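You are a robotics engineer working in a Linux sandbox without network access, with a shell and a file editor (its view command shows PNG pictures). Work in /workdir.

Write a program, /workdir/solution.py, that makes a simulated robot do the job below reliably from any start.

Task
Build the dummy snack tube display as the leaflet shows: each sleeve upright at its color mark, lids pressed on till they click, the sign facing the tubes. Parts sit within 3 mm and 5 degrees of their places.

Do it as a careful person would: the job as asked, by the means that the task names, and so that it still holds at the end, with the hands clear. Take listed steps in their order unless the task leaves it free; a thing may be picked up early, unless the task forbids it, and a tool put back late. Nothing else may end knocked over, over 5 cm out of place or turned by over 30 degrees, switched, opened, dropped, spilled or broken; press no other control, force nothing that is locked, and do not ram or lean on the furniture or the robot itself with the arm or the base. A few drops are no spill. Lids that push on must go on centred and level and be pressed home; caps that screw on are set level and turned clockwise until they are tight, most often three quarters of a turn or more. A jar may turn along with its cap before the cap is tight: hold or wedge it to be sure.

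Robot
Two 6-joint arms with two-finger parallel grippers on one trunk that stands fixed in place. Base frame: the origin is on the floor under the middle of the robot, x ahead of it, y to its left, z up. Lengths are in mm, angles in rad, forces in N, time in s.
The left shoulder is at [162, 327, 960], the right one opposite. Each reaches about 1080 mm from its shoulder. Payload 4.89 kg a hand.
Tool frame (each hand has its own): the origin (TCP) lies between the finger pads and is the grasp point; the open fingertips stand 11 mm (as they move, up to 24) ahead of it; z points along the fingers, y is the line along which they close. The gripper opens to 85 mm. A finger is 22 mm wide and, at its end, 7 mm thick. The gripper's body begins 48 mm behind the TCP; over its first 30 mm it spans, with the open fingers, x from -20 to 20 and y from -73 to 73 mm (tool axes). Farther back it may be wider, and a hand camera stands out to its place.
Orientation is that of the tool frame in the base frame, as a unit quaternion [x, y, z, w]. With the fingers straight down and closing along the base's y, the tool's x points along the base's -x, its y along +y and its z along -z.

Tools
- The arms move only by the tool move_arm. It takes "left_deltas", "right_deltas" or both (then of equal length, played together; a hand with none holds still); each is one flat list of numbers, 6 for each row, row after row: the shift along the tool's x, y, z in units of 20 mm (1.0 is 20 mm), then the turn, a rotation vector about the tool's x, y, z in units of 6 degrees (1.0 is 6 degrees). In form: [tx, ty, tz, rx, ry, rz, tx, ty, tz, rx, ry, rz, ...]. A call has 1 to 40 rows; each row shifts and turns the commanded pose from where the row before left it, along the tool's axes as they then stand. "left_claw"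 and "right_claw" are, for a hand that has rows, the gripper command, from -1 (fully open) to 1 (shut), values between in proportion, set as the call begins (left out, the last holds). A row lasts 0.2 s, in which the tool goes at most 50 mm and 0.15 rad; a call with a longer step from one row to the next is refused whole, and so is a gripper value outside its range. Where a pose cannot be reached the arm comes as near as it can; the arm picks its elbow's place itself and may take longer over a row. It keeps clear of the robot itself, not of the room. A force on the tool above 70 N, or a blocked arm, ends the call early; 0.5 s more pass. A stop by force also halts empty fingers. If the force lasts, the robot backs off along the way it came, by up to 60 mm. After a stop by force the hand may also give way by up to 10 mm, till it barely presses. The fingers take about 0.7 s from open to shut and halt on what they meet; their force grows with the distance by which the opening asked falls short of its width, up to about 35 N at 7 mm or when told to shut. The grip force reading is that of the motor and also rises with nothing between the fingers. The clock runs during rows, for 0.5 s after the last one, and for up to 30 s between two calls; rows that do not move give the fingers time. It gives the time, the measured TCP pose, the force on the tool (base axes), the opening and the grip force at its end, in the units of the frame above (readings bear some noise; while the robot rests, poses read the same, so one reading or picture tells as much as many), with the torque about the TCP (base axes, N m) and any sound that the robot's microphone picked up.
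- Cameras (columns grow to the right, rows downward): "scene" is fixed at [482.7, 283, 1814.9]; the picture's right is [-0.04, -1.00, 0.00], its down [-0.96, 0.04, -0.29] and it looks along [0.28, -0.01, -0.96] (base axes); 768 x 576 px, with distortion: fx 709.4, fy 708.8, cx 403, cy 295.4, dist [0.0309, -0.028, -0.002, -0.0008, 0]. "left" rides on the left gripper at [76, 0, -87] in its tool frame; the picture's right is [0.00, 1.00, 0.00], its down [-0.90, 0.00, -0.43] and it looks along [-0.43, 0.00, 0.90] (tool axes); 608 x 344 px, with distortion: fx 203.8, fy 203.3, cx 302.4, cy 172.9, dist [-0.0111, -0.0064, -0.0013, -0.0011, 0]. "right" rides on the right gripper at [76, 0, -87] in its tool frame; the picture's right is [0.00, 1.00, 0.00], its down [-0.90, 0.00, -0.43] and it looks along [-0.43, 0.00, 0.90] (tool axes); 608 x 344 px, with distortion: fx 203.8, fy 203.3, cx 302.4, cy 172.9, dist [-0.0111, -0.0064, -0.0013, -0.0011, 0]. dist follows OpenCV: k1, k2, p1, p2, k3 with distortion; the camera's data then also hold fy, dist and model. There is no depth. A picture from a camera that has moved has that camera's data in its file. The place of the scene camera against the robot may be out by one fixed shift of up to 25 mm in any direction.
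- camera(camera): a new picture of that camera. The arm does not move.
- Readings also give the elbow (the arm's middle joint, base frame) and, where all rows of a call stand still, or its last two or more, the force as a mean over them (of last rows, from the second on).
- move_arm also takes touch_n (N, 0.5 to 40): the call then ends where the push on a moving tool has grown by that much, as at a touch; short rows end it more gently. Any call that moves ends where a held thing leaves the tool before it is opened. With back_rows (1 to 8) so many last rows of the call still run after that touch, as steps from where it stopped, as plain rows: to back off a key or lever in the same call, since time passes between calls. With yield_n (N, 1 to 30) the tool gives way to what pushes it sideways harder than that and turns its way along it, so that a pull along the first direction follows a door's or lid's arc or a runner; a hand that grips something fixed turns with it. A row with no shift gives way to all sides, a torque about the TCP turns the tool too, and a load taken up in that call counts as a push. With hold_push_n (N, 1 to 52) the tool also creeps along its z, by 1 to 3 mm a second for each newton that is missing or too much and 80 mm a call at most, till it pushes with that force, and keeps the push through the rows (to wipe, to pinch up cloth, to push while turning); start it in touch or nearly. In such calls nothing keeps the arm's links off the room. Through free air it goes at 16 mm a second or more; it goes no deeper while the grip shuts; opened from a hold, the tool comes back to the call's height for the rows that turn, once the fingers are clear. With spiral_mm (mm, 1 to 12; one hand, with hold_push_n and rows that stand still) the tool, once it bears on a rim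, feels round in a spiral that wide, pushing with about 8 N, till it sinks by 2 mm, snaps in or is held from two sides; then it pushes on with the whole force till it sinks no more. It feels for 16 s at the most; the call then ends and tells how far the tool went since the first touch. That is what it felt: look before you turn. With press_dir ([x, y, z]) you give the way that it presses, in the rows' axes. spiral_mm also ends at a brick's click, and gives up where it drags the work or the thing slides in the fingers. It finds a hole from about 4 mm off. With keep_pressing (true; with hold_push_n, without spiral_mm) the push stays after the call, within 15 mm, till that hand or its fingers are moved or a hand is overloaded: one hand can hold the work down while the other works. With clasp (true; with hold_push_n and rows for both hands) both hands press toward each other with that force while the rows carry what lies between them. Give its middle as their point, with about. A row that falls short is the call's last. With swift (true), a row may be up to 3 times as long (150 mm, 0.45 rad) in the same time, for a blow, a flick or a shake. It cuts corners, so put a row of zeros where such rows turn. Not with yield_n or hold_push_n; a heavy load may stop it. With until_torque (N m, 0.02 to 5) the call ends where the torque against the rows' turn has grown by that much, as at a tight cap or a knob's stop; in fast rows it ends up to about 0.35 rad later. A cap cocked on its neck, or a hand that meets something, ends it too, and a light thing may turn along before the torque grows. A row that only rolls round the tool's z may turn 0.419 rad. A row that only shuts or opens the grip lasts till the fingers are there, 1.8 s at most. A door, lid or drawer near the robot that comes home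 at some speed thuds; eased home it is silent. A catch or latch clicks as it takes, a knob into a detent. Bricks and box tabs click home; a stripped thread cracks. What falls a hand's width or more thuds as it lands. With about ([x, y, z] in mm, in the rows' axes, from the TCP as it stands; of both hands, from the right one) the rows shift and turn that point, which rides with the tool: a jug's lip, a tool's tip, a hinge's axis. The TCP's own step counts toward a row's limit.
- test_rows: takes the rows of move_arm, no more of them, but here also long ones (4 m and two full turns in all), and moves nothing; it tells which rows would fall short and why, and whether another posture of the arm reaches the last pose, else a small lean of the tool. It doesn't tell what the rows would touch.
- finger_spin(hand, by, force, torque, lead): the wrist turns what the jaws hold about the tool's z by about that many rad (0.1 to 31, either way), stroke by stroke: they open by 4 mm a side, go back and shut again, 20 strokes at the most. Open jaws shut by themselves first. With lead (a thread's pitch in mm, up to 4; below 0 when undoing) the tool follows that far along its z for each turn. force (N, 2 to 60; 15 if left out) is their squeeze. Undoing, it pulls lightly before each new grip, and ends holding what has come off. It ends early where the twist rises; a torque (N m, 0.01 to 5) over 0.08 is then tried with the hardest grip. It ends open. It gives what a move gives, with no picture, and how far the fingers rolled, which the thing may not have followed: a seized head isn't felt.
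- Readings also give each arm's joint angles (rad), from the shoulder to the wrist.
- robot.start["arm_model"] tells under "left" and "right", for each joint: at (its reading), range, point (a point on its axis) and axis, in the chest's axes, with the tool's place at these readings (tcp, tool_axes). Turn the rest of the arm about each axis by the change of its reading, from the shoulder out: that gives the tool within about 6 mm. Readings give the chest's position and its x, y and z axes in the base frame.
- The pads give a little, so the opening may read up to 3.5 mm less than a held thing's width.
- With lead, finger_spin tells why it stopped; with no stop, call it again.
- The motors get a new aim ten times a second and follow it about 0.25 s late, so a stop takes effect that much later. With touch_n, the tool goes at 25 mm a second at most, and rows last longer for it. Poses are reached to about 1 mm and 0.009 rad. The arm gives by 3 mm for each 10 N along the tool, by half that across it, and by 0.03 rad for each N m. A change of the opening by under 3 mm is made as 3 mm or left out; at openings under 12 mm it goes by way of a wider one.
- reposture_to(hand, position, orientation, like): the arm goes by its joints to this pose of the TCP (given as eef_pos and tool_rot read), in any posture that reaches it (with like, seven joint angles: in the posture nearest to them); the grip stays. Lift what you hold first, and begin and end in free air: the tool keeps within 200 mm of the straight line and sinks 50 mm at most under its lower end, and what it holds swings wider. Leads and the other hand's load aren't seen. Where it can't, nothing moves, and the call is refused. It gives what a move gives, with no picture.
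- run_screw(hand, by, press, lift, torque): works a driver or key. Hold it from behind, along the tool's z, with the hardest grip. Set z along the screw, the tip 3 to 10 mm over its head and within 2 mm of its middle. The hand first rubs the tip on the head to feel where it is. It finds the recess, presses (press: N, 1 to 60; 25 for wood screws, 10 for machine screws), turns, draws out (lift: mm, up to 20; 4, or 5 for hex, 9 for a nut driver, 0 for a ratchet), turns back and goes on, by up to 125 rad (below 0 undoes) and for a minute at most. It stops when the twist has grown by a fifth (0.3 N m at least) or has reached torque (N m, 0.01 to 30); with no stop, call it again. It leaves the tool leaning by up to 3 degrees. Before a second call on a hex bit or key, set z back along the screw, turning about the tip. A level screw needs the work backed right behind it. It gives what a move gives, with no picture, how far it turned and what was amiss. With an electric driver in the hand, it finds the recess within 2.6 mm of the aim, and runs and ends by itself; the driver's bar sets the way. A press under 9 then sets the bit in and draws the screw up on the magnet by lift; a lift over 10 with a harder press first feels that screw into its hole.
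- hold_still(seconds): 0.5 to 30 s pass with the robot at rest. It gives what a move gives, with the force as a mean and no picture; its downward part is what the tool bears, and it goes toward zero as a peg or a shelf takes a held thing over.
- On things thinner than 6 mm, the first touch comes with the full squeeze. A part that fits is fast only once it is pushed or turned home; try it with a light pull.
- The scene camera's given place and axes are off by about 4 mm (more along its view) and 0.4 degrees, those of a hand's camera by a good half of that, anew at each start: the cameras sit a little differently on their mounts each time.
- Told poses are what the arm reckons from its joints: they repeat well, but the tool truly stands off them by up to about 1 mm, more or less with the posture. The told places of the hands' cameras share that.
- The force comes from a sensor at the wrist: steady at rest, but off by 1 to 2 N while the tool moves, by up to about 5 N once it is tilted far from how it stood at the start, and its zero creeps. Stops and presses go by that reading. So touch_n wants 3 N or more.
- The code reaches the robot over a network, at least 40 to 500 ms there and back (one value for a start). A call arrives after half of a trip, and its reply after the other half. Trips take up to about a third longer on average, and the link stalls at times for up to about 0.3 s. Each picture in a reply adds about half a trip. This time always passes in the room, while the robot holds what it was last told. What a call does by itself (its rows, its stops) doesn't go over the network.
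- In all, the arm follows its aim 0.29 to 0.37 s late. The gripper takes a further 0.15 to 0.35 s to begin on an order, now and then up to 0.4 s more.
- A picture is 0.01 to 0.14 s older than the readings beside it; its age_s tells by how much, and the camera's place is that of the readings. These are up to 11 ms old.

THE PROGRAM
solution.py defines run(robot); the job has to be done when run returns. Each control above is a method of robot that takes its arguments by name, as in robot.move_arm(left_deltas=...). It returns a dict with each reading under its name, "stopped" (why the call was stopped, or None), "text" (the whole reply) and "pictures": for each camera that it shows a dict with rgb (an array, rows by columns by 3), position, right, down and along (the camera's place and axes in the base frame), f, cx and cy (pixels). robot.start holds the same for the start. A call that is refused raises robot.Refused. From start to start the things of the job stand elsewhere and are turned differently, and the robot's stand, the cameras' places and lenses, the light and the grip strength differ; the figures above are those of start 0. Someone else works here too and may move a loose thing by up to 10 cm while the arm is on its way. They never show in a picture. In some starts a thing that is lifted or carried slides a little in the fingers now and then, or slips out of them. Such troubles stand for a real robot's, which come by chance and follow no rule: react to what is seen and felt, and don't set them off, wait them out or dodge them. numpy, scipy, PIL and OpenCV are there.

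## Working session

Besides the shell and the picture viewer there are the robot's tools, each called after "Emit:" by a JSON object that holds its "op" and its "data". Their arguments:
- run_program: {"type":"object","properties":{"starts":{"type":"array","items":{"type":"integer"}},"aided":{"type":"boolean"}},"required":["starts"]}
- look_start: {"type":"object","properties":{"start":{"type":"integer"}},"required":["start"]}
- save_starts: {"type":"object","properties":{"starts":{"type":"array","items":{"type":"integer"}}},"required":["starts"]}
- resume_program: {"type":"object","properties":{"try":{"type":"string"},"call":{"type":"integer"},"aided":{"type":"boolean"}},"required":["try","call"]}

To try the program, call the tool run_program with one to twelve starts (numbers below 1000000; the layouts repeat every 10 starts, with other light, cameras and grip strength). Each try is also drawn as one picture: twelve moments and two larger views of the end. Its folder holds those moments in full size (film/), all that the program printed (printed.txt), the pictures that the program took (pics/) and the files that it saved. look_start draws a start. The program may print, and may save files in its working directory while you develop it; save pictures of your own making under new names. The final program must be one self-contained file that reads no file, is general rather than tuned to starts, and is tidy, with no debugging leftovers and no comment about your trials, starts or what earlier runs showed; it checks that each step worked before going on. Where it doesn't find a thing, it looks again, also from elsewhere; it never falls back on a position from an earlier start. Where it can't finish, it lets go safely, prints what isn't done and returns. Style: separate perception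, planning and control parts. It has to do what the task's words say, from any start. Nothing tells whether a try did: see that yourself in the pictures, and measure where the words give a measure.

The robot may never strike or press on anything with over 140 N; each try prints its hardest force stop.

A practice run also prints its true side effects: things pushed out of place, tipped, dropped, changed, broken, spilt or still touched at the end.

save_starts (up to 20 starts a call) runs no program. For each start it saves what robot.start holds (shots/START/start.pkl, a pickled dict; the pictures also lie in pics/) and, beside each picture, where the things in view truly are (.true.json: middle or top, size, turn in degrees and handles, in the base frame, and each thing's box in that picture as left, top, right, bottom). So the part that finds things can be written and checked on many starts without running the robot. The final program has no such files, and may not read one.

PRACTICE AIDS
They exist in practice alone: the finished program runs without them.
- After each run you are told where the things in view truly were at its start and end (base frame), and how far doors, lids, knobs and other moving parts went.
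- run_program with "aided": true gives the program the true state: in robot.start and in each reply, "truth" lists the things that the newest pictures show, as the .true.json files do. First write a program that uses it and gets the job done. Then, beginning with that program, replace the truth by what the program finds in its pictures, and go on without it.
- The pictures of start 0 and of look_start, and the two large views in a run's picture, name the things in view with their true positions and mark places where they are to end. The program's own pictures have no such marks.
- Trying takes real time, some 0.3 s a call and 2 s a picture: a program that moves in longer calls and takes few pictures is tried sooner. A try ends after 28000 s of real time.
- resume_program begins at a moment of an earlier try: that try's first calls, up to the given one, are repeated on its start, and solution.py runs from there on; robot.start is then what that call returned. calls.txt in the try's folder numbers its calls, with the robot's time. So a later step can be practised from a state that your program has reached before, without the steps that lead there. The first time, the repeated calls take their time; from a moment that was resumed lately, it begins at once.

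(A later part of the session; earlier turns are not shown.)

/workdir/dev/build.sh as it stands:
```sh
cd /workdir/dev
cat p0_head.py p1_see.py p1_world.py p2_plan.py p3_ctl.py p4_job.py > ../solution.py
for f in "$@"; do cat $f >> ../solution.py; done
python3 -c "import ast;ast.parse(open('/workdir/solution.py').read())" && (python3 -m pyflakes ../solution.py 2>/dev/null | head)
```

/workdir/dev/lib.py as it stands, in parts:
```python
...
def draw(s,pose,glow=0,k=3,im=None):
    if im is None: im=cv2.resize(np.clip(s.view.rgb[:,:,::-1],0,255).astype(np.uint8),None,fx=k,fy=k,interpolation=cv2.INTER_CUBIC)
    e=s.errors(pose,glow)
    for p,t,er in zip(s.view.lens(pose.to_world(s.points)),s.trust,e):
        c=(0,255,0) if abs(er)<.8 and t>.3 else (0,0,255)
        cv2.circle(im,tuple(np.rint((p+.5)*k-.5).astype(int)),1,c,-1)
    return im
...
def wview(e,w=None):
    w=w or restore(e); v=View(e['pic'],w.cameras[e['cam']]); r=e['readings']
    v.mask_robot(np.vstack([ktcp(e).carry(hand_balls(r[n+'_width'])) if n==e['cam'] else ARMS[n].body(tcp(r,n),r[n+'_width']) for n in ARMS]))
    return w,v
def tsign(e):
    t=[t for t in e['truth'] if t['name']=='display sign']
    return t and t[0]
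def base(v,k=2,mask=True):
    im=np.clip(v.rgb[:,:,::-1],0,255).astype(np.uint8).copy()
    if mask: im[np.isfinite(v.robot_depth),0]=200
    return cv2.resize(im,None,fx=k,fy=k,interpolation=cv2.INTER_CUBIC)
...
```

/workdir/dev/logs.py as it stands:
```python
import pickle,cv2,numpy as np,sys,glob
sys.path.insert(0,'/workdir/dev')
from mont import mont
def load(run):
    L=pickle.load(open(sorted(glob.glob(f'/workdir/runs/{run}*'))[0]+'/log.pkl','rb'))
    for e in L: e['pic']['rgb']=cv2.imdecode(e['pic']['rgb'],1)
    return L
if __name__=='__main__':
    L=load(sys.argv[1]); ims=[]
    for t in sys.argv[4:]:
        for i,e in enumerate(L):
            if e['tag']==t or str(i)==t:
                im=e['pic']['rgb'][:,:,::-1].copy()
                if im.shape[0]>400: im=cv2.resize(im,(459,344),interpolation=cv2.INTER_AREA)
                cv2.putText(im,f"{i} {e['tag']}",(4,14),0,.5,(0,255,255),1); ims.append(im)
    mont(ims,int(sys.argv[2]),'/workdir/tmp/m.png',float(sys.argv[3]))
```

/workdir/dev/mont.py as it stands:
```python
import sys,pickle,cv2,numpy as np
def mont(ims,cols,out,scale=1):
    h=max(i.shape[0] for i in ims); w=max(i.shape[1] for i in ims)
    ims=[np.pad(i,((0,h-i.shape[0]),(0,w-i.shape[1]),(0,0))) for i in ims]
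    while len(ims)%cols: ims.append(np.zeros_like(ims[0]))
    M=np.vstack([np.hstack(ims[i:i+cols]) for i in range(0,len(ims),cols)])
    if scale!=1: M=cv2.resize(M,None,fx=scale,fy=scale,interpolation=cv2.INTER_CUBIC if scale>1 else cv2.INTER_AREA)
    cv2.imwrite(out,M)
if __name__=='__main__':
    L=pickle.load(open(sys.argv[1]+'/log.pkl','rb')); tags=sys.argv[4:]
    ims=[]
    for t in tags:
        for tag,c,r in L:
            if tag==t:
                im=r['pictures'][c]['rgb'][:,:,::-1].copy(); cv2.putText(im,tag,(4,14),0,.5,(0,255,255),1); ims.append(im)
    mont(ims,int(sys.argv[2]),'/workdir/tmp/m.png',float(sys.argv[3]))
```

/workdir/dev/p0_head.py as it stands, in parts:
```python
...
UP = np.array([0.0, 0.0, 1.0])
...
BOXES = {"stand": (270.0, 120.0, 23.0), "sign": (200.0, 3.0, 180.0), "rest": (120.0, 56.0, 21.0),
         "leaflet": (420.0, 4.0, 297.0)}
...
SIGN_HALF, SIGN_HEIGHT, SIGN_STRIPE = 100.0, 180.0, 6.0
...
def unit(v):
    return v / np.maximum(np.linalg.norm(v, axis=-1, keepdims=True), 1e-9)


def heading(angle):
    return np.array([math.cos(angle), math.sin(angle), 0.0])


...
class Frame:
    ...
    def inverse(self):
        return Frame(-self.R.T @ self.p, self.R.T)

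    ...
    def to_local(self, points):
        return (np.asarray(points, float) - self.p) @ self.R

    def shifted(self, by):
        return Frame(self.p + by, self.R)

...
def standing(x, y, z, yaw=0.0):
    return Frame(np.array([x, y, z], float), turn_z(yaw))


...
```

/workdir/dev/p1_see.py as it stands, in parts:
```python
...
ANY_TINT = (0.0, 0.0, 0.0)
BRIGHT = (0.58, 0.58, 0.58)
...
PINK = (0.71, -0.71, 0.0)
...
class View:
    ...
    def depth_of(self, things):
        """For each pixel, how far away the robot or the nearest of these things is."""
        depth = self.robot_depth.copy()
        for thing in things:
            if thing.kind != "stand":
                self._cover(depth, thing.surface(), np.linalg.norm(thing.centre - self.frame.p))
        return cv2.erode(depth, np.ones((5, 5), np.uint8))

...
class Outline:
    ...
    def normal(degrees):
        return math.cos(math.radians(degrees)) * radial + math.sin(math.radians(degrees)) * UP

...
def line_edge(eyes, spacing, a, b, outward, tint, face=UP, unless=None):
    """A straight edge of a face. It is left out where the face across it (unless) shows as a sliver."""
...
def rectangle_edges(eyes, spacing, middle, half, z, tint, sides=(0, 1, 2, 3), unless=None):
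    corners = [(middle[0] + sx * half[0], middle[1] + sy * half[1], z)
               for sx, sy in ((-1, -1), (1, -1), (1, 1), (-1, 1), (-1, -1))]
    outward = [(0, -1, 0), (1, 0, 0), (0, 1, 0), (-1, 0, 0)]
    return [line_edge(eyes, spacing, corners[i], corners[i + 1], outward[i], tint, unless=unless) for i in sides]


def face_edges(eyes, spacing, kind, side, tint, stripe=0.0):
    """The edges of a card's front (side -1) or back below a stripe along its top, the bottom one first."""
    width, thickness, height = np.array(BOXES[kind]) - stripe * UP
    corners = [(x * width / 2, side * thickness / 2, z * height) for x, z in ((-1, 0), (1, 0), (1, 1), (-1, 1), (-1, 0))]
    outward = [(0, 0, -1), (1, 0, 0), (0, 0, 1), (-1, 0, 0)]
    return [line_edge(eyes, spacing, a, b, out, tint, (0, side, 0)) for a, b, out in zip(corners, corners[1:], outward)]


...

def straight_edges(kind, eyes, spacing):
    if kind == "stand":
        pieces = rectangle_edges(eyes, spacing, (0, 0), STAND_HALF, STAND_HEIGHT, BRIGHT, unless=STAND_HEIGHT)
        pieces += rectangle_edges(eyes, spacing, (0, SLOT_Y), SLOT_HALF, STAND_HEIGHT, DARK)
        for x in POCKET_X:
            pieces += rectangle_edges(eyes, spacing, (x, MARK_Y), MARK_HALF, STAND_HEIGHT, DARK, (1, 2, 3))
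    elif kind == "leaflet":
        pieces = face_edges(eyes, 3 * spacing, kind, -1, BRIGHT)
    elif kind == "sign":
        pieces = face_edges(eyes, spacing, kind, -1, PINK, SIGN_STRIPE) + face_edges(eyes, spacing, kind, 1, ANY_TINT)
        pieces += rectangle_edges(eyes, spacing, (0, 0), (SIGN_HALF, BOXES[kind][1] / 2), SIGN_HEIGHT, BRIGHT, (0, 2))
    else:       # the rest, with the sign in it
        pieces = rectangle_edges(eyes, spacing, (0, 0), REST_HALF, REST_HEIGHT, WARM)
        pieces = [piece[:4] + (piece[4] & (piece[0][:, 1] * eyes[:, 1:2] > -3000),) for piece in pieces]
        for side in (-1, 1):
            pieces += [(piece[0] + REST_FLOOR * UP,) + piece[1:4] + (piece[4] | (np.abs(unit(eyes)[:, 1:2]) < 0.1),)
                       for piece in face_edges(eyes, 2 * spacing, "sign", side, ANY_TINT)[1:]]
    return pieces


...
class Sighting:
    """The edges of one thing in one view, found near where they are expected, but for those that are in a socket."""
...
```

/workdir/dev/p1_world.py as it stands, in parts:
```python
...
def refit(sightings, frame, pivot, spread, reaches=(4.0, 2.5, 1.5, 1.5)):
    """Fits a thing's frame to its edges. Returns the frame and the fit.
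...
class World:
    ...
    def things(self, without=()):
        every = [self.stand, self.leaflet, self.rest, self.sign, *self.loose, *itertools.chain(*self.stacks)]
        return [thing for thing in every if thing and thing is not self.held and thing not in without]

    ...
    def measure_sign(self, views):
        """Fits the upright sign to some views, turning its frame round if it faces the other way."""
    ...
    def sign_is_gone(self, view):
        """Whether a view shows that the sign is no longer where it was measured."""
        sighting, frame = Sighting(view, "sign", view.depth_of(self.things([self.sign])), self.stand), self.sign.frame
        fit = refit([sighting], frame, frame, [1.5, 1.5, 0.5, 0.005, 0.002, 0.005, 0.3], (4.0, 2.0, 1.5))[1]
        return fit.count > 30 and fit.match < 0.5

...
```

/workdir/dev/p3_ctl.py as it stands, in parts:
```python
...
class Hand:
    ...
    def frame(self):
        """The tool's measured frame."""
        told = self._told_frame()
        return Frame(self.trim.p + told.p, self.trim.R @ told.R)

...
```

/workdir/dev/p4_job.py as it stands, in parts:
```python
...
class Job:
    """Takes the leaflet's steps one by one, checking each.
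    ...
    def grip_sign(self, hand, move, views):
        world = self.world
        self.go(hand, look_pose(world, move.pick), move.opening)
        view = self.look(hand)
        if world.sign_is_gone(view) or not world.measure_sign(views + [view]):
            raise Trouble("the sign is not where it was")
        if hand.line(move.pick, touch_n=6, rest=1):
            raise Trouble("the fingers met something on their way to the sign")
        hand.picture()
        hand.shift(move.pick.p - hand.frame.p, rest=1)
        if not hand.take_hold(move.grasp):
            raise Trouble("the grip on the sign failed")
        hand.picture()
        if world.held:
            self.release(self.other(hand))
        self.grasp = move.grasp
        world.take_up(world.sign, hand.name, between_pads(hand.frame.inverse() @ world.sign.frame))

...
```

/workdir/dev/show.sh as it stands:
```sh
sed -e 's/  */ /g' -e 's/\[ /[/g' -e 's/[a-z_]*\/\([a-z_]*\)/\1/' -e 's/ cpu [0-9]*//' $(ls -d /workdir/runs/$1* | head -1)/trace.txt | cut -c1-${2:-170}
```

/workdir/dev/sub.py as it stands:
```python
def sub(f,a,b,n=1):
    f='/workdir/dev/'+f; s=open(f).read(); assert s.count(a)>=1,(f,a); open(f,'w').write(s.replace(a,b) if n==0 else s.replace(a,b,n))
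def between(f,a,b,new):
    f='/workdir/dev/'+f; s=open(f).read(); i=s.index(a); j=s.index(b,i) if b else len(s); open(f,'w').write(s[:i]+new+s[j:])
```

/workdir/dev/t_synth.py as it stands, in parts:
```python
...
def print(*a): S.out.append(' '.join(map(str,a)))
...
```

```bash
cd /workdir/dev; ps aux | grep t_synth | head -4 | cut -c1-150; cat ../tmp/synth2.txt | cut -c1-150; cat > x_sign0.py <<'E'

_ns = Job.next_step
def _only(job):
    out = _ns(job)
    if out and out[0].startswith('adding'):
        return None if job.sign_home else ("setting up the sign", job.add_sign)
    return out
Job.next_step = _only
E
sh build.sh dbg.py x_sign0.py
```

```text
agent    15098  0.0  0.0   4320  2648 ?        S    11:41   0:00 grep t_synth
1001 ok st651,-46@-103 sg859,-474@175 r8 l3  12s 
1000 ok st826,591@-13 sg796,186@173 l8 r3 sceneview  17s 
1002 FAIL st735,566@134 sg1010,223@-101 l8 r3  13s setting up the sign: the sign can't be taken x10; Not done: the sign. x1
1003 ok st728,534@14 sg863,36@-114 l8 r3  16s 
1004 ok st891,-366@-135 sg955,-748@-132 r8 l3  9s 
1006 ok st755,-118@-39 sg949,-493@180 r8 l3  9s 
1005 ok st650,-617@-86 sg631,-1066@-141 r8 l3  13s 
```

Emit:
{"op": "run_program", "data": {"starts": [67,30,34,23], "aided": true}}

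```text
start 67: the program ran to its end; ended at 254 s after 93 calls; force stops 0; side effects: none; picture: runs/048_start67/film.png
truly, at the start (base frame, mm): display stand middle [849.0, -453.0, 751.0], turned -98.0 degrees; ballast weight middle [751.0, -673.0, 754.0], turned 38.0 degrees; wooden core middle [608.0, -425.0, 781.0], turned 50.0 degrees; green sleeve middle [1053.0, -161.0, 783.0], turned 81.0 degrees; ballast weight middle [709.0, -306.0, 754.0], turned -92.0 degrees; wooden core middle [789.0, -208.0, 781.0], turned 12.0 degrees; pink sleeve middle [938.0, -234.0, 783.0], turned -98.0 degrees; ballast weight middle [475.0, -781.0, 754.0], turned -132.0 degrees; wooden core middle [1079.0, -256.0, 781.0], turned 105.0 degrees; blue sleeve middle [890.0, -134.0, 783.0], turned -68.0 degrees; display sign middle [510.0, -690.0, 835.0], turned 137.0 degrees; tube lid middle [542.0, -522.0, 747.0], turned -70.0 degrees; tube lid middle [632.0, -603.0, 747.0], turned 138.0 degrees; tube lid middle [786.0, -767.0, 747.0], turned 162.0 degrees; sign rest middle [512.0, -687.0, 750.0], turned -133.0 degrees
truly, at the end (base frame, mm): display stand middle [849.0, -453.0, 751.0], turned -98.0 degrees; ballast weight middle [751.0, -673.0, 754.0], turned 38.0 degrees; wooden core middle [608.0, -425.0, 781.0], turned 50.0 degrees; green sleeve middle [1053.0, -161.0, 783.0], turned 81.0 degrees; ballast weight middle [709.0, -306.0, 754.0], turned -92.0 degrees; wooden core middle [789.0, -208.0, 781.0], turned 12.0 degrees; pink sleeve middle [938.0, -234.0, 783.0], turned -98.0 degrees; ballast weight middle [475.0, -781.0, 754.0], turned -132.0 degrees; wooden core middle [1079.0, -256.0, 781.0], turned 105.0 degrees; blue sleeve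 middle [890.0, -134.0, 783.0], turned -68.0 degrees; display sign middle [893.0, -461.0, 836.0], turned -98.0 degrees; tube lid middle [542.0, -522.0, 747.0], turned -70.0 degrees; tube lid middle [632.0, -603.0, 747.0], turned 138.0 degrees; tube lid middle [786.0, -767.0, 747.0], turned 162.0 degrees; sign rest middle [512.0, -687.0, 750.0], turned -133.0 degrees; mold panel middle [316.0, -911.0, 773.0], turned -45.0 degrees
Not done: weight 1, weight 2, weight 3, core 1, core 2, core 3, sleeve 1, sleeve 2, sleeve 3, lid 1, lid 2, lid 3, the press on lid 1, the press on lid 2, the press on lid 3.
t=254 cpu=97 pics=39

start 30: the program ran to its end; ended at 207 s after 82 calls; force stops 0; side effects: none; picture: runs/048_start30/film.png
truly, at the start (base frame, mm): display stand middle [809.0, 293.0, 751.0], turned -88.0 degrees; ballast weight middle [704.0, 100.0, 754.0], turned -179.0 degrees; wooden core middle [752.0, 489.0, 781.0], turned -59.0 degrees; green sleeve middle [754.0, 579.0, 783.0], turned 65.0 degrees; ballast weight middle [944.0, 350.0, 754.0], turned -56.0 degrees; wooden core middle [664.0, 391.0, 781.0], turned 46.0 degrees; pink sleeve middle [843.0, 582.0, 783.0], turned 11.0 degrees; ballast weight middle [680.0, 253.0, 754.0], turned 141.0 degrees; wooden core middle [869.0, 481.0, 781.0], turned 95.0 degrees; blue sleeve middle [668.0, 620.0, 783.0], turned -111.0 degrees; display sign middle [830.0, -108.0, 835.0], turned -162.0 degrees; tube lid middle [673.0, -7.0, 747.0], turned 149.0 degrees; tube lid middle [857.0, 93.0, 747.0], turned 74.0 degrees; tube lid middle [975.0, 65.0, 747.0], turned 166.0 degrees; sign rest middle [829.0, -105.0, 750.0], turned -72.0 degrees
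truly, at the end (base frame, mm): display stand middle [809.0, 293.0, 751.0], turned -88.0 degrees; ballast weight middle [704.0, 100.0, 754.0], turned -179.0 degrees; wooden core middle [752.0, 489.0, 781.0], turned -59.0 degrees; green sleeve middle [754.0, 579.0, 783.0], turned 65.0 degrees; ballast weight middle [944.0, 350.0, 754.0], turned -56.0 degrees; wooden core middle [664.0, 391.0, 781.0], turned 46.0 degrees; pink sleeve middle [843.0, 582.0, 783.0], turned 11.0 degrees; ballast weight middle [680.0, 253.0, 754.0], turned 141.0 degrees; wooden core middle [869.0, 481.0, 781.0], turned 95.0 degrees; blue sleeve middle [668.0, 620.0, 783.0], turned -111.0 degrees; display sign middle [854.0, 295.0, 836.0], turned -88.0 degrees; tube lid middle [673.0, -7.0, 747.0], turned 149.0 degrees; tube lid middle [857.0, 93.0, 747.0], turned 74.0 degrees; tube lid middle [975.0, 65.0, 747.0], turned 166.0 degrees
Not done: weight 1, weight 2, weight 3, core 1, core 2, core 3, sleeve 1, sleeve 2, sleeve 3, lid 1, lid 2, lid 3, the press on lid 1, the press on lid 2, the press on lid 3.
t=207 cpu=22 pics=34

start 34: the program ran to its end; ended at 354 s after 134 calls; force stops 0; side effects: none; picture: runs/048_start34/film.png
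truly, at the start (base frame, mm): display stand middle [848.0, 307.0, 751.0], turned -68.0 degrees; ballast weight middle [649.0, 112.0, 754.0], turned -71.0 degrees; wooden core middle [666.0, 577.0, 781.0], turned 133.0 degrees; green sleeve middle [863.0, 606.0, 783.0], turned 169.0 degrees; ballast weight middle [671.0, 280.0, 754.0], turned 72.0 degrees; wooden core middle [687.0, 427.0, 781.0], turned -167.0 degrees; pink sleeve middle [969.0, 566.0, 783.0], turned 15.0 degrees; ballast weight middle [992.0, 1.0, 754.0], turned -50.0 degrees; wooden core middle [884.0, 501.0, 781.0], turned 166.0 degrees; blue sleeve middle [694.0, 665.0, 783.0], turned -46.0 degrees; display sign middle [916.0, -116.0, 835.0], turned -150.0 degrees; tube lid middle [768.0, 102.0, 747.0], turned -73.0 degrees; tube lid middle [707.0, -15.0, 747.0], turned 174.0 degrees; tube lid middle [892.0, 9.0, 747.0], turned 164.0 degrees
truly, at the end (base frame, mm): display stand middle [848.0, 307.0, 751.0], turned -68.0 degrees; ballast weight middle [649.0, 112.0, 754.0], turned -71.0 degrees; wooden core middle [666.0, 577.0, 781.0], turned 133.0 degrees; green sleeve middle [863.0, 606.0, 783.0], turned 169.0 degrees; ballast weight middle [671.0, 280.0, 754.0], turned 72.0 degrees; wooden core middle [687.0, 427.0, 781.0], turned -167.0 degrees; pink sleeve middle [969.0, 566.0, 783.0], turned 15.0 degrees; ballast weight middle [992.0, 1.0, 754.0], turned -50.0 degrees; wooden core middle [884.0, 501.0, 781.0], turned 166.0 degrees; blue sleeve middle [694.0, 665.0, 783.0], turned -46.0 degrees; display sign middle [889.0, 323.0, 836.0], turned -68.0 degrees; tube lid middle [768.0, 102.0, 747.0], turned -73.0 degrees; tube lid middle [707.0, -15.0, 747.0], turned 174.0 degrees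; tube lid middle [892.0, 9.0, 747.0], turned 164.0 degrees
setting up the sign: the sign is not where it was
setting up the sign: the sign is not where it was
setting up the sign: the sign is not where it was
setting up the sign: the sign is not where it was
setting up the sign: the sign is not where it was
Not done: weight 1, weight 2, weight 3, core 1, core 2, core 3, sleeve 1, sleeve 2, sleeve 3, lid 1, lid 2, lid 3, the press on lid 1, the press on lid 2, the press on lid 3.
t=354 cpu=31 pics=55

start 23: the program ran to its end; ended at 175 s after 82 calls; force stops 0; side effects: none; picture: runs/048_start23/film.png
truly, at the start (base frame, mm): display stand middle [851.0, 446.0, 751.0], turned -91.0 degrees; ballast weight middle [656.0, 307.0, 754.0], turned 160.0 degrees; wooden core middle [972.0, 466.0, 781.0], turned 116.0 degrees; green sleeve middle [710.0, 441.0, 783.0], turned 141.0 degrees; ballast weight middle [756.0, 173.0, 754.0], turned -173.0 degrees; wooden core middle [973.0, 265.0, 781.0], turned -42.0 degrees; pink sleeve middle [856.0, 688.0, 783.0], turned -175.0 degrees; ballast weight middle [909.0, 168.0, 754.0], turned 94.0 degrees; wooden core middle [986.0, 665.0, 781.0], turned -162.0 degrees; blue sleeve middle [690.0, 585.0, 783.0], turned -99.0 degrees; display sign middle [796.0, -123.0, 835.0], turned -146.0 degrees; tube lid middle [700.0, 14.0, 747.0], turned -34.0 degrees; tube lid middle [823.0, 87.0, 747.0], turned -166.0 degrees; tube lid middle [998.0, 71.0, 747.0], turned 53.0 degrees
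truly, at the end (base frame, mm): display stand middle [851.0, 446.0, 751.0], turned -91.0 degrees; ballast weight middle [656.0, 307.0, 754.0], turned 160.0 degrees; wooden core middle [972.0, 466.0, 781.0], turned 116.0 degrees; green sleeve middle [710.0, 441.0, 783.0], turned 141.0 degrees; ballast weight middle [756.0, 173.0, 754.0], turned -173.0 degrees; wooden core middle [973.0, 265.0, 781.0], turned -42.0 degrees; pink sleeve middle [856.0, 688.0, 783.0], turned -175.0 degrees; ballast weight middle [909.0, 168.0, 754.0], turned 94.0 degrees; wooden core middle [986.0, 665.0, 781.0], turned -162.0 degrees; blue sleeve middle [690.0, 585.0, 783.0], turned -99.0 degrees; display sign middle [895.0, 445.0, 836.0], turned -91.0 degrees; tube lid middle [700.0, 14.0, 747.0], turned -34.0 degrees; tube lid middle [823.0, 87.0, 747.0], turned -166.0 degrees; tube lid middle [998.0, 71.0, 747.0], turned 53.0 degrees
Not done: weight 1, weight 2, weight 3, core 1, core 2, core 3, sleeve 1, sleeve 2, sleeve 3, lid 1, lid 2, lid 3, the press on lid 1, the press on lid 2, the press on lid 3.
t=175 cpu=22 pics=35
```

```bash
cd /workdir/dev; sh show.sh 048_start34 200 | awk '/step 1 /{f=1} f' | grep -vE "^ \. " | cut -c1-170 | head -70
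```

```text
--- step 1 call 30: adding a weight
 # 13 right look_at
 # 14 right look_at
 measure_sign True [916.6 -115.1 835.8] yaw -150.1 tilt 1.9 err[0.6 0.9 0.8] tilt 2
 # 15 right grip_sign
 measure_sign True [916.5 -114.9 836.1] yaw -150.2 tilt 1.8 err[0.5 1.1 1.1] tilt 2
 # 16 right grip_sign
 # 17 right grip_sign
 # 18 left look_at
 measure_held None same err[-0.3 0.9 1.7] tilt 0
 # 19 left look_at
 measure_sign True [797.6 8.3 856.3] yaw -120.2 tilt 0.4 err[-0.4 1.3 1.3] tilt 0
 # 20 left grip_sign
!! setting up the sign: the sign is not where it was
--- step 2 call 50: getting clear
--- step 3 call 50: setting up the sign
 # 21 left look_at
 measure_held None same err[0. 1.1 1.3] tilt 0
 # 22 left look_at
 measure_sign True [798.1 8.1 856.6] yaw -120.2 tilt 0.4 err[0.1 1.1 0.6] tilt 0
 # 23 left grip_sign
!! setting up the sign: the sign is not where it was
--- step 4 call 56: getting clear
--- step 5 call 56: setting up the sign
 # 24 left look_at
 measure_held None same err[-0.2 0.9 1.2] tilt 0
 # 25 left look_at
 measure_sign True [797.9 7.7 856.4] yaw -120.1 tilt 0.5 err[-0.1 0.7 0.4] tilt 0
 # 26 left grip_sign
!! setting up the sign: the sign is not where it was
--- step 6 call 63: getting clear
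--- step 7 call 63: setting up the sign
 # 27 left look_at
 measure_held None same err[0. 1.8 1.2] tilt 0
 # 28 left look_at
 measure_sign True [797.8 7.7 856.4] yaw -120.3 tilt 0.3 err[-0.2 0.7 0.4] tilt 0
 # 29 left grip_sign
!! setting up the sign: the sign is not where it was
--- step 8 call 69: getting clear
--- step 9 call 69: setting up the sign
 # 30 left look_at
 measure_held None same err[-0.1 1. 1.2] tilt 0
 # 31 left look_at
 measure_sign True [797.8 7.8 856.3] yaw -120.2 tilt 0.3 err[-0.2 0.8 0.3] tilt 0
 # 32 left grip_sign
!! setting up the sign: the sign is not where it was
--- step 10 call 75: getting clear
--- step 11 call 75: setting up the sign
 # 33 left look_at
 measure_held None same err[-0.1 1.1 1.2] tilt 0
 # 34 left look_at
 measure_sign True [798. 7.6 856. ] yaw -120.1 tilt 0.5 err[0. 0.6 0. ] tilt 0
 # 35 left grip_sign
 measure_sign True [797.9 7.7 856.1] yaw -120.0 tilt 0.5 err[-0.1 1.7 0.1] tilt 0
 # 36 left grip_sign
 # 37 left grip_sign
 # 38 right look_at
 true sign in slot [-3.2 -0.5 38. ] tilt 5
 register True [2.9 4.4 -2.7]
 measure_held None same err[-0.1 0.9 -0.3] tilt 5
 # 39 left line_up_sign
 true sign in slot [-3.2 -0.5 38. ] tilt 5
 measure_stand True [847.2 307.2 740.8] -67.99 err[-0.8 0.2 1.3] tilt 0
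 # 40 left line_up_sign
 true sign in slot [-2.3 -0.9 29. ] tilt 5
 measure_stand True [847. 307.3 740.9] -67.98 err[-1. 0.3 1.4] tilt 0
 # 41 left line_up_sign
 true sign in slot [-1.7 -2.2 30. ] tilt 5
 measure_stand True [846.9 307.4 740.9] -68.03 err[-1.1 0.4 1.4] tilt 0
 # 42 left insert_sign
```

```bash
cd /workdir/dev; sh show.sh 048_start67 200 | grep -vE "^ \. " | cut -c1-200 | head -40
```

```text
--- step 0 call 0: finding the stand
 # 0 scene get_bearings
 survey LACKING st(852,-444) le(1075,-568,t30) re(517,-673) si(517,-673) li(548,-511) li(637,-591) slp(939,-227) slb(892,-128) slg(1053,-155) li(789,-753) we(754,-660) co(792,-201) co(614,-416) co(108
 # 1 right look_at
 measure_stand True [847.5 -452.1 739.5] -98.16 err[-1.5 0.9 -0. ] tilt 0
 register True [-7.1 -2.9 11.2]
 # 2 right look_at
 # 3 right look_at
 # 4 right look_at
 # 5 right look_at
 # 6 right look_at
 # 7 right look_at
 # 8 right look_at
 # 9 right look_at
 calibrate_hand True n8 z740.9 [-0.2 0.4 -1.6]
 register True [-5.2 -1.9 13. ]
 survey LACKING 
 survey LACKING 
 survey LACKING 
 survey LACKING 
 survey LACKING 
 survey LACKING 
 survey LACKING 
 survey LACKING 
 read_marks ['green', 'pink', 'blue']
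 # 10 left look_at
 # 11 left look_at
 # 12 left look_at
 calibrate_hand True n3 z740.9 [-2.3 2.5 -3.2]
--- step 1 call 29: finding all things
 # 13 scene views_of_table
 survey st(848,-452) le(1076,-577,t30) re(511,-686) si(511,-686) li(541,-522) li(632,-602) slp(936,-232) slb(888,-132) slg(1050,-159) li(787,-766) we(751,-672) co(787,-206) co(607,-425) co(1078,-255) 
--- step 2 call 32: examining a part
 # 14 right look_at
 # 15 right look_at
 # 16 right look_at
 locate True n3 weight [474.2 -779.5 755.4] tilt 0 err[-0.8 1.5 1.4] tilt 0 (10s)
--- step 3 call 38: adding a weight
 # 17 right look_at
 # 18 right look_at
```

```bash
cd /workdir/dev; cat lib.py; cat > t_tmp.py <<'E'
from lib import *
import glob
log=pickle.load(open(glob.glob('/workdir/runs/048_start34*')[0]+'/log.pkl','rb'))
E

```

```text
import sys,pickle,json,glob
sys.path.insert(0,'/workdir/dev')
from logs import load
from mont import mont
for _f in ('p0_head','p1_see','p1_world','p2_plan'):
    exec(compile(open(f'/workdir/dev/{_f}.py').read(),_f,'exec'),globals())
np.set_printoptions(precision=2,suppress=True,linewidth=200)
def small(v): return Frame(np.array(v[:3],float),turn(v[3:6]))
def tcp(r,name): return Frame(np.array(r[name+'_eef_pos'],float),Rotation.from_quat(r[name+'_tool_rot']).as_matrix())
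def mkview(e,corr=Frame(np.zeros(3))):
    v=View(e['pic'],corr if isinstance(corr,Calibration) else Calibration(0.,corr))
    if e['cam']!='scene':
        b=hand_balls(e['readings'][e['cam']+'_width']); b[:,:3]=tcp(e['readings'],e['cam']).to_world(b[:,:3]); v.mask_robot(b)
    return v
def truth_things(T):
    out=[]
    for t in T:
        n=t['name']; c=t['centre']; y=math.radians(t['yaw']); z=t['foot_top_z'][0]
        if n=='display stand': out.append(Thing('stand',standing(c[0],c[1],740,y)))
        elif n=='display sign': out.append(Thing('sign',standing(c[0],c[1],z,y)))
        elif n=='sign rest': out.append(Thing('rest',standing(c[0],c[1],z,y-np.pi/2)))
        elif n in('tube lid','wooden core','ballast weight') or 'sleeve' in n:
            k=n.split()[-1]; th=Thing(k,standing(c[0],c[1],z),1.0,True,np.array([50.*(n.split()[0]==q) for q in COLORS])); th.tilt=t['tilt']; out.append(th)
    return out
def draw(s,pose,glow=0,k=3,im=None):
    if im is None: im=cv2.resize(np.clip(s.view.rgb[:,:,::-1],0,255).astype(np.uint8),None,fx=k,fy=k,interpolation=cv2.INTER_CUBIC)
    e=s.errors(pose,glow)
    for p,t,er in zip(s.view.lens(pose.to_world(s.points)),s.trust,e):
        c=(0,255,0) if abs(er)<.8 and t>.3 else (0,0,255)
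        cv2.circle(im,tuple(np.rint((p+.5)*k-.5).astype(int)),1,c,-1)
    return im
MOUNT=Frame(np.array([75.68,0,-87.]),Rotation.from_euler('xyz',[-.4453,0,np.pi/2]).as_matrix())
def ktcp(e): return camera_frame(e['pic'])@MOUNT.inverse()
def restore(e):
    memo={}
    def go(o):
        if isinstance(o,list): return [go(v) for v in o]
        if isinstance(o,dict) and '_type' in o:
            if o['_id'] in memo: return memo[o['_id']]
            c=globals()[o['_type']]; x=object.__new__(c); memo[o['_id']]=x
            for k,v in o.items():
                if k[0]!='_': object.__setattr__(x,k,go(v))
            return x
        if isinstance(o,dict): return {k:go(v) for k,v in o.items()}
        return o
    w=go(pickle.loads(e['world']))
    for k,v in vars(World()).items():
        if not hasattr(w,k): setattr(w,k,v)
    return w
_st=pickle.load(open('/workdir/shots/0/start.pkl','rb')); ARMS={n:Arm(n,_st) for n in('left','right')}
def wview(e,w=None):
    w=w or restore(e); v=View(e['pic'],w.cameras[e['cam']]); r=e['readings']
    v.mask_robot(np.vstack([ktcp(e).carry(hand_balls(r[n+'_width'])) if n==e['cam'] else ARMS[n].body(tcp(r,n),r[n+'_width']) for n in ARMS]))
    return w,v
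def tsign(e):
    t=[t for t in e['truth'] if t['name']=='display sign']
    return t and t[0]
def base(v,k=2,mask=True):
    im=np.clip(v.rgb[:,:,::-1],0,255).astype(np.uint8).copy()
    if mask: im[np.isfinite(v.robot_depth),0]=200
    return cv2.resize(im,None,fx=k,fy=k,interpolation=cv2.INTER_CUBIC)
def show(v,thing,depth=None,k=2,im=None,reach=1.5):
    s=Sighting(v,thing.kind,v.robot_depth if depth is None else depth); pose=v.frame.inverse()@thing.frame; s.search(pose,reach)
    return draw(s,pose,0,k,base(v,k) if im is None else im)
def step_state(run,k):
    S=pickle.load(open(sorted(glob.glob(f'/workdir/runs/{run}*'))[0]+'/steps.pkl','rb')); memo={}
    def go(o):
        if isinstance(o,list): return [go(v) for v in o]
        if isinstance(o,dict) and '_type' in o:
            if o['_id'] in memo: return memo[o['_id']]
            x=memo[o['_id']]=object.__new__(globals()[o['_type']])
            for k,v in o.items():
                if k[0]!='_': object.__setattr__(x,k,go(v))
            return x
        return {k:go(v) for k,v in o.items()} if isinstance(o,dict) else o
    return go(pickle.loads(S[k][2]))
def step_planner(s,name,attempt=0):
    w=s['world']; o=[n for n in ARMS if n!=name][0]; r=s['readings']
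    return Planner(ARMS[name],w,w.things()+[Body(ARMS[o].body(tcp(r,o),r[o+'_width']))]+[w.held]*(w.holder==o),attempt)
```

```bash
cd /workdir/dev; cat > t_tmp.py <<'E'
from lib import *
import glob
print(load.__code__.co_varnames[:2])
log=load('048_start34')
ims=[]
for i in (15,20,23,26,29,35):
    w,v=wview(log[i]); s=Sighting(v,'sign',v.depth_of(w.things([w.sign])),w.stand); f=w.sign.frame
    fr,fit=refit([s],f,f,[1.5,1.5,.5,.005,.002,.005,.3],(4.,2.,1.5))
    print(i,fit.count,round(fit.match,2),fit.values,f.to_local(v.frame.p))
    if i in(15,20,26,35): ims.append(draw(s,v.frame.inverse()@fr,0,2,base(v,2))[:,200:1000])
cv2.imwrite('/workdir/tmp/m.png',np.vstack([np.hstack(ims[:2]),np.hstack(ims[2:])]))
E
python3 t_tmp.py
```

```text
('run', 'L')
15 92 0.82 [ 0.   -0.38 -0.01  0.   -0.    0.   -0.09] [ 22.94   3.32 319.43]
20 60 0.34 [ 0.    0.27 -0.01 -0.   -0.   -0.   -0.02] [-188.47   -0.04  276.83]
23 61 0.37 [-0.   -0.16 -0.01  0.   -0.   -0.   -0.01] [-188.79   -0.44  275.92]
26 54 0.03 [ 0.    0.09 -0.   -0.   -0.   -0.   -0.  ] [-186.08   -0.37  253.28]
29 61 0.27 [-0.   -0.3  -0.01  0.   -0.   -0.   -0.02] [-188.79   -0.1   276.12]
35 58 0.56 [-0.   -0.2   0.    0.    0.   -0.    0.01] [-204.9     0.32  276.4 ]
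```

View /workdir/tmp/m.png

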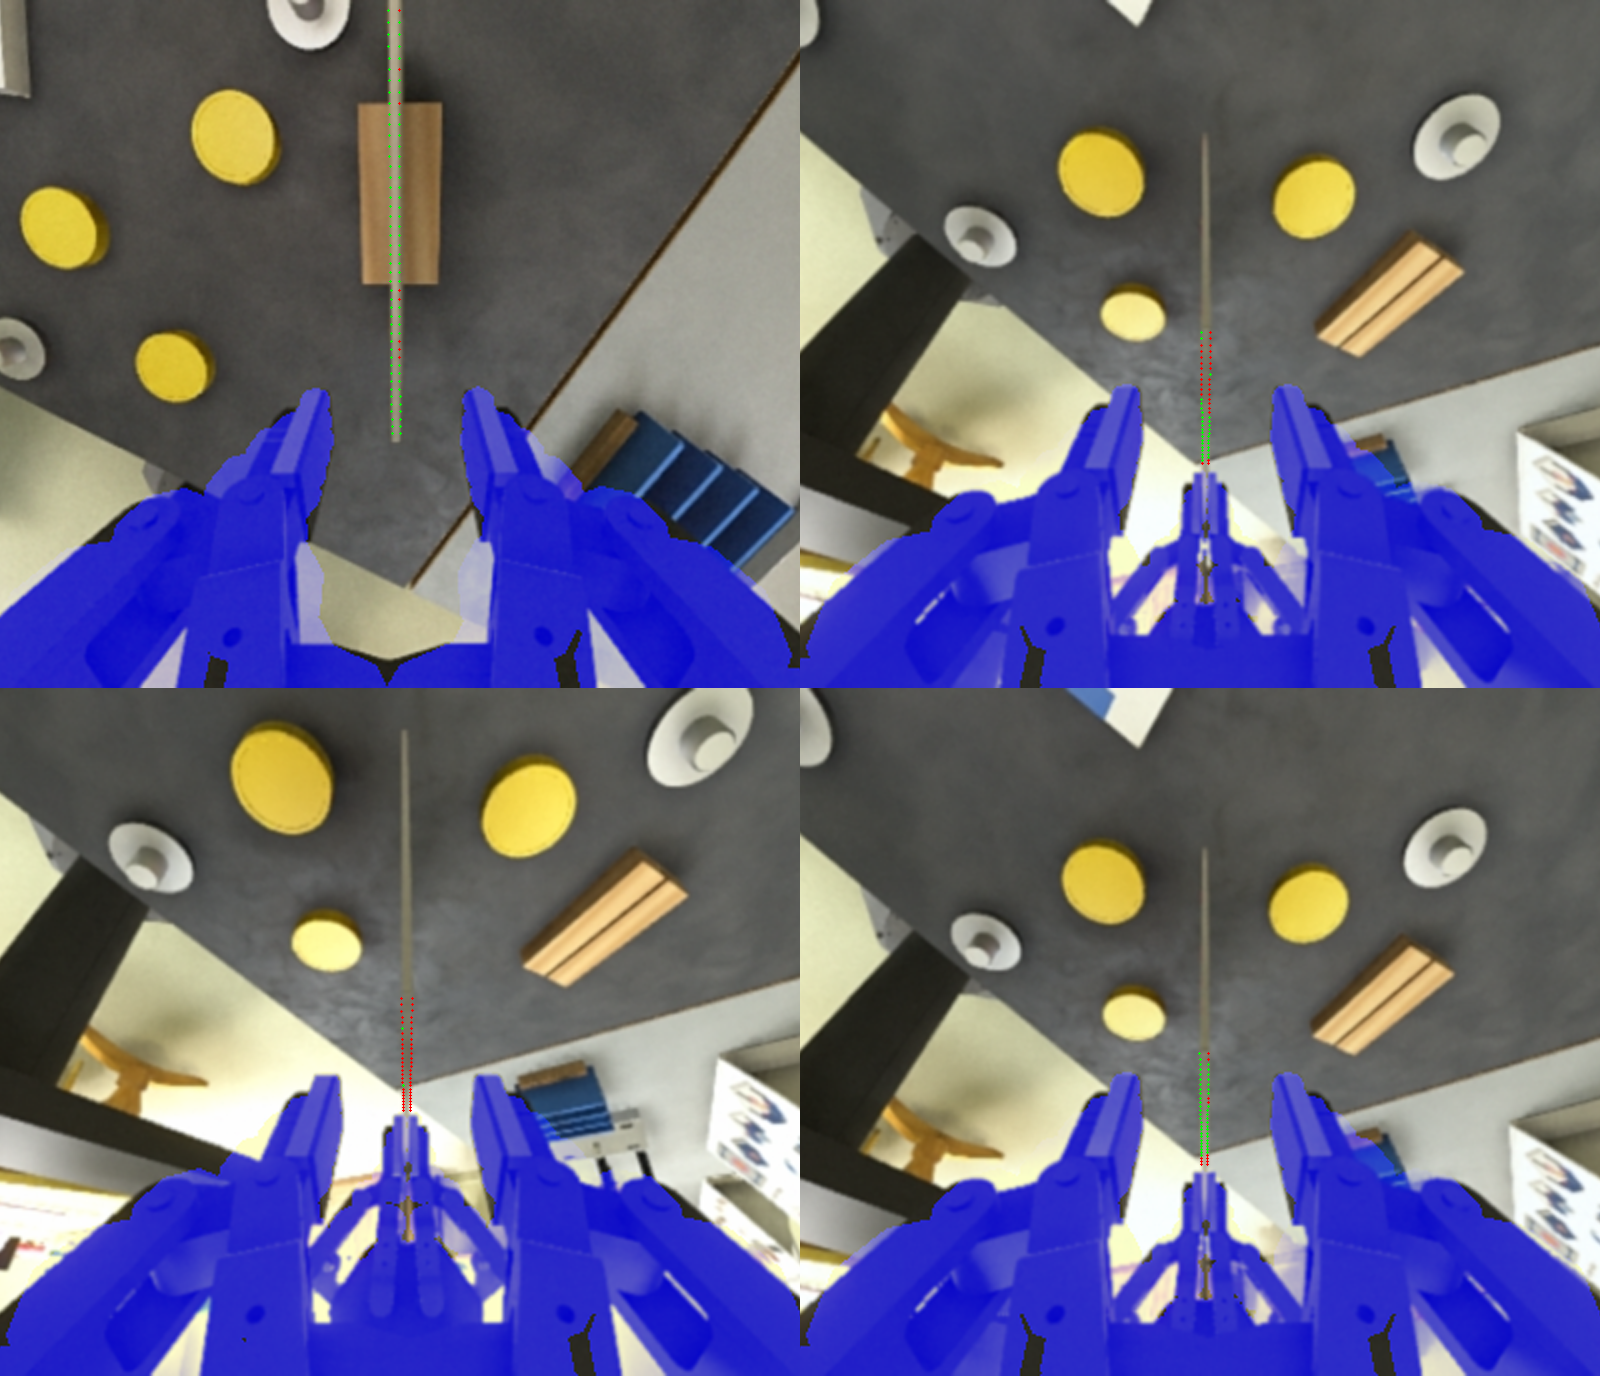

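```bash
cd /workdir/dev; cat > mk_gone.py <<'E'
from lib import *
C=[]
for d in sorted(glob.glob('/workdir/runs/0[34]*_start*')):
    try: log=pickle.load(open(d+'/log.pkl','rb'))
    except Exception: continue
    ids=[i for i,e in enumerate(log) if e['tag'].endswith('grip_sign') and not log[i-1]['tag'].endswith('grip_sign')]
    if ids:
        L=load(d.split('/')[-1]); C+=[(d.split('/')[-1],i,L[i]) for i in ids]
pickle.dump(C,open('/workdir/tmp/gone.pkl','wb')); print(len(C))
E
python3 mk_gone.py
cat > t_gone.py <<'E'
from lib import *
C=pickle.load(open('/workdir/tmp/gone.pkl','rb')); r=np.random.default_rng(0); R=[]
def m(w,v,f):
    s=Sighting(v,'sign',v.depth_of(w.things([w.sign])),w.stand)
    fit=refit([s],f,f,[1.5,1.5,.5,.005,.002,.005,.3],(4.,2.,1.5))[1]; return fit.match if fit.count>30 else np.nan
for d,i,e in C:
    try: w,v=wview(e)
    except Exception as x: continue
    t=tsign(e); off=np.linalg.norm(np.array(t['centre'])-w.sign.centre) if t else np.nan
    neg=[m(w,v,w.sign.frame.shifted(r.uniform(20,90)*heading(r.uniform(0,7)))@standing(0,0,0,r.normal(0,.15))) for _ in range(12)]
    R.append((m(w,v,w.sign.frame),np.nanmax(neg),np.nanmean(neg),off,bool(w.held),d,i))
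R.sort()
for x in R[:14]: print(*[round(y,2) if isinstance(y,float) else y for y in x])
print('neg max',np.sort([x[1] for x in R])[-14:],'pos median',np.median([x[0] for x in R]),len(R))
E
python3 t_gone.py 2>&1 | grep -v Warn
```

```text
64
0.03 0.1 0.02 0.76 True 048_start34 26
0.14 0.12 0.04 0.9 True 048_start34 32
0.27 0.2 0.04 0.82 True 048_start34 29
0.3 0.11 0.03 3.48 False 041_start64 99
0.34 0.36 0.08 1.87 True 048_start34 20
0.37 0.11 0.05 1.27 True 048_start34 23
0.43 0.08 0.03 0.75 False 041_start65 120
0.45 0.34 0.07 0.65 False 041_start65 155
0.54 0.06 0.02 0.33 False 041_start65 134
0.56 0.16 0.05 1.64 True 048_start34 35
0.56 0.55 0.07 1.33 True 037_start54 139
0.57 0.24 0.06 1.34 True 046_start74 20
0.58 0.05 0.02 0.54 True 045_start83 24
0.67 0.12 0.04 0.57 True 032_start44 103
neg max [0.24 0.27 0.29 0.31 0.31 0.34 0.36 0.38 0.4  0.41 0.55 0.58 0.59 0.72] pos median 0.9355455837024959 64
```

```bash
cd /workdir/dev; cp p1_see.py /tmp/p1_see.bak; python3 - <<'E'
from sub import *
sub('p1_see.py','''        pieces += rectangle_edges(eyes, spacing, (0, 0), (SIGN_HALF, BOXES[kind][1] / 2), SIGN_HEIGHT, BRIGHT, (0, 2))
''','''        edge_on, half = np.abs(unit(eyes)[:, 1:2]) < 0.04, BOXES[kind][1] / 2
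        tint = np.where(edge_on[..., None], ANY_TINT, BRIGHT)
        pieces += rectangle_edges(eyes, spacing, (0, 0), (SIGN_HALF, half), SIGN_HEIGHT, tint, (0, 2))
        for x, y in itertools.product((-1, 1), (-1, 1)):
            foot = np.array([x * SIGN_HALF, y * half, 0])
            end = line_edge(eyes, 2 * spacing, foot, foot + SIGN_HEIGHT * UP, (0, y, 0), ANY_TINT, (x, 0, 0))
            pieces.append(end[:4] + (end[4] & edge_on,))
''')
E
python3 t_gone.py 2>&1 | grep -v Warn
```

```text
0.46 0.13 0.03 3.82 False 041_start64 102
0.49 0.19 0.06 0.65 False 041_start65 155
0.52 0.15 0.04 0.57 True 032_start44 103
0.54 0.17 0.04 4.09 False 037_start54 134
0.57 0.08 0.03 0.75 False 041_start65 120
0.58 0.21 0.04 3.48 False 041_start64 99
0.61 0.09 0.02 0.33 False 041_start65 134
0.65 0.36 0.08 1.87 True 048_start34 20
0.67 0.2 0.05 0.82 True 048_start34 29
0.67 0.28 0.05 1.33 True 037_start54 139
0.68 0.37 0.06 0.76 True 048_start34 26
0.69 0.22 0.07 1.27 True 048_start34 23
0.69 0.12 0.04 0.9 True 048_start34 32
0.72 0.24 0.06 1.34 True 046_start74 20
neg max [0.31 0.31 0.35 0.35 0.36 0.37 0.37 0.38 0.4  0.4  0.42 0.43 0.44 0.46] pos median 0.929852975690697 64
```

```bash
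cd /workdir/dev; python3 - <<'E'
from sub import *
between('p1_see.py','''        pieces = face_edges(eyes, spacing, kind, -1, PINK, SIGN_STRIPE)''','''    else:       # the rest''','''        pieces = sign_edges(eyes, spacing)
''')
sub('p1_see.py','''def straight_edges(kind, eyes, spacing):''','''def sign_edges(eyes, spacing):
    """Seen edge-on, the sign shows its top and an end as strips that may be darker than what is behind."""
    edge_on, half = np.abs(unit(eyes)[:, 1:2]) < 0.04, BOXES["sign"][1] / 2
    tint = np.where(edge_on[..., None], ANY_TINT, BRIGHT)
    pieces = face_edges(eyes, spacing, "sign", -1, PINK, SIGN_STRIPE) + face_edges(eyes, spacing, "sign", 1, ANY_TINT)
    pieces += rectangle_edges(eyes, spacing, (0, 0), (SIGN_HALF, half), SIGN_HEIGHT, tint, (0, 2))
    for x, y in itertools.product((-1, 1), (-1, 1)):
        foot = np.array([x * SIGN_HALF, y * half, 0])
        end = line_edge(eyes, 2 * spacing, foot, foot + SIGN_HEIGHT * UP, (0, y, 0), ANY_TINT, (x, 0, 0))
        pieces.append(end[:4] + (end[4] & edge_on,))
    return pieces


def straight_edges(kind, eyes, spacing):''')
sub('p1_world.py','return fit.count > 30 and fit.match < 0.5','return fit.count > 30 and fit.match < 0.42')
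sub('p4_job.py','''        if world.sign_is_gone(view) or not world.measure_sign(views + [view]):''','''        gone = world.held is None and self.attempt < 4 and world.sign_is_gone(view)
        if gone or not world.measure_sign(views + [view]):''')
E
python3 t_gone.py 2>&1 | grep -v Warn | tail -2; cat ../tmp/synth2.txt | wc -l;  grep -E "FAIL|x[0-9]|short|Error" ../tmp/synth2.txt | cut -c1-250; sh build.sh dbg.py; python3 lint.py
```

```text
0.72 0.24 0.06 1.34 True 046_start74 20
neg max [0.31 0.31 0.35 0.35 0.36 0.37 0.37 0.38 0.4  0.4  0.42 0.43 0.44 0.46] pos median 0.929852975690697 64
66
1002 FAIL st735,566@134 sg1010,223@-101 l8 r3  13s setting up the sign: the sign can't be taken x10; Not done: the sign. x1
1043 FAIL st820,-289@-23 sg967,-840@-126 r8 l3  21s setting up the sign: the sign is not where it was x1; finding the sign: not all things are found x1; finding all things: not all things are found x10; Not done: the sign. x1
1054 FAIL st880,-392@-24 sg876,-871@170 r8 l3  29s setting up the sign: the sign is not where it was x1; finding the sign: not all things are found x1; finding all things: not all things are found x10; Not done: the sign. x1
1057 FAIL st831,-574@13 sg848,-1024@-156 r8 l3  30s setting up the sign: the sign is not where it was x1; finding the sign: not all things are found x1; finding all things: not all things are found x10; Not done: the sign. x1
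1059 FAIL st847,-487@-14 sg824,-896@-129 r8 l3  41s adding a weight: the weight can't be taken x10; Not done: weight 1, core 1, core 2, core 3, sleeve 1, sleeve 2, sleeve x1
long way 38
2905 lines; over 120: 43 max 368
```

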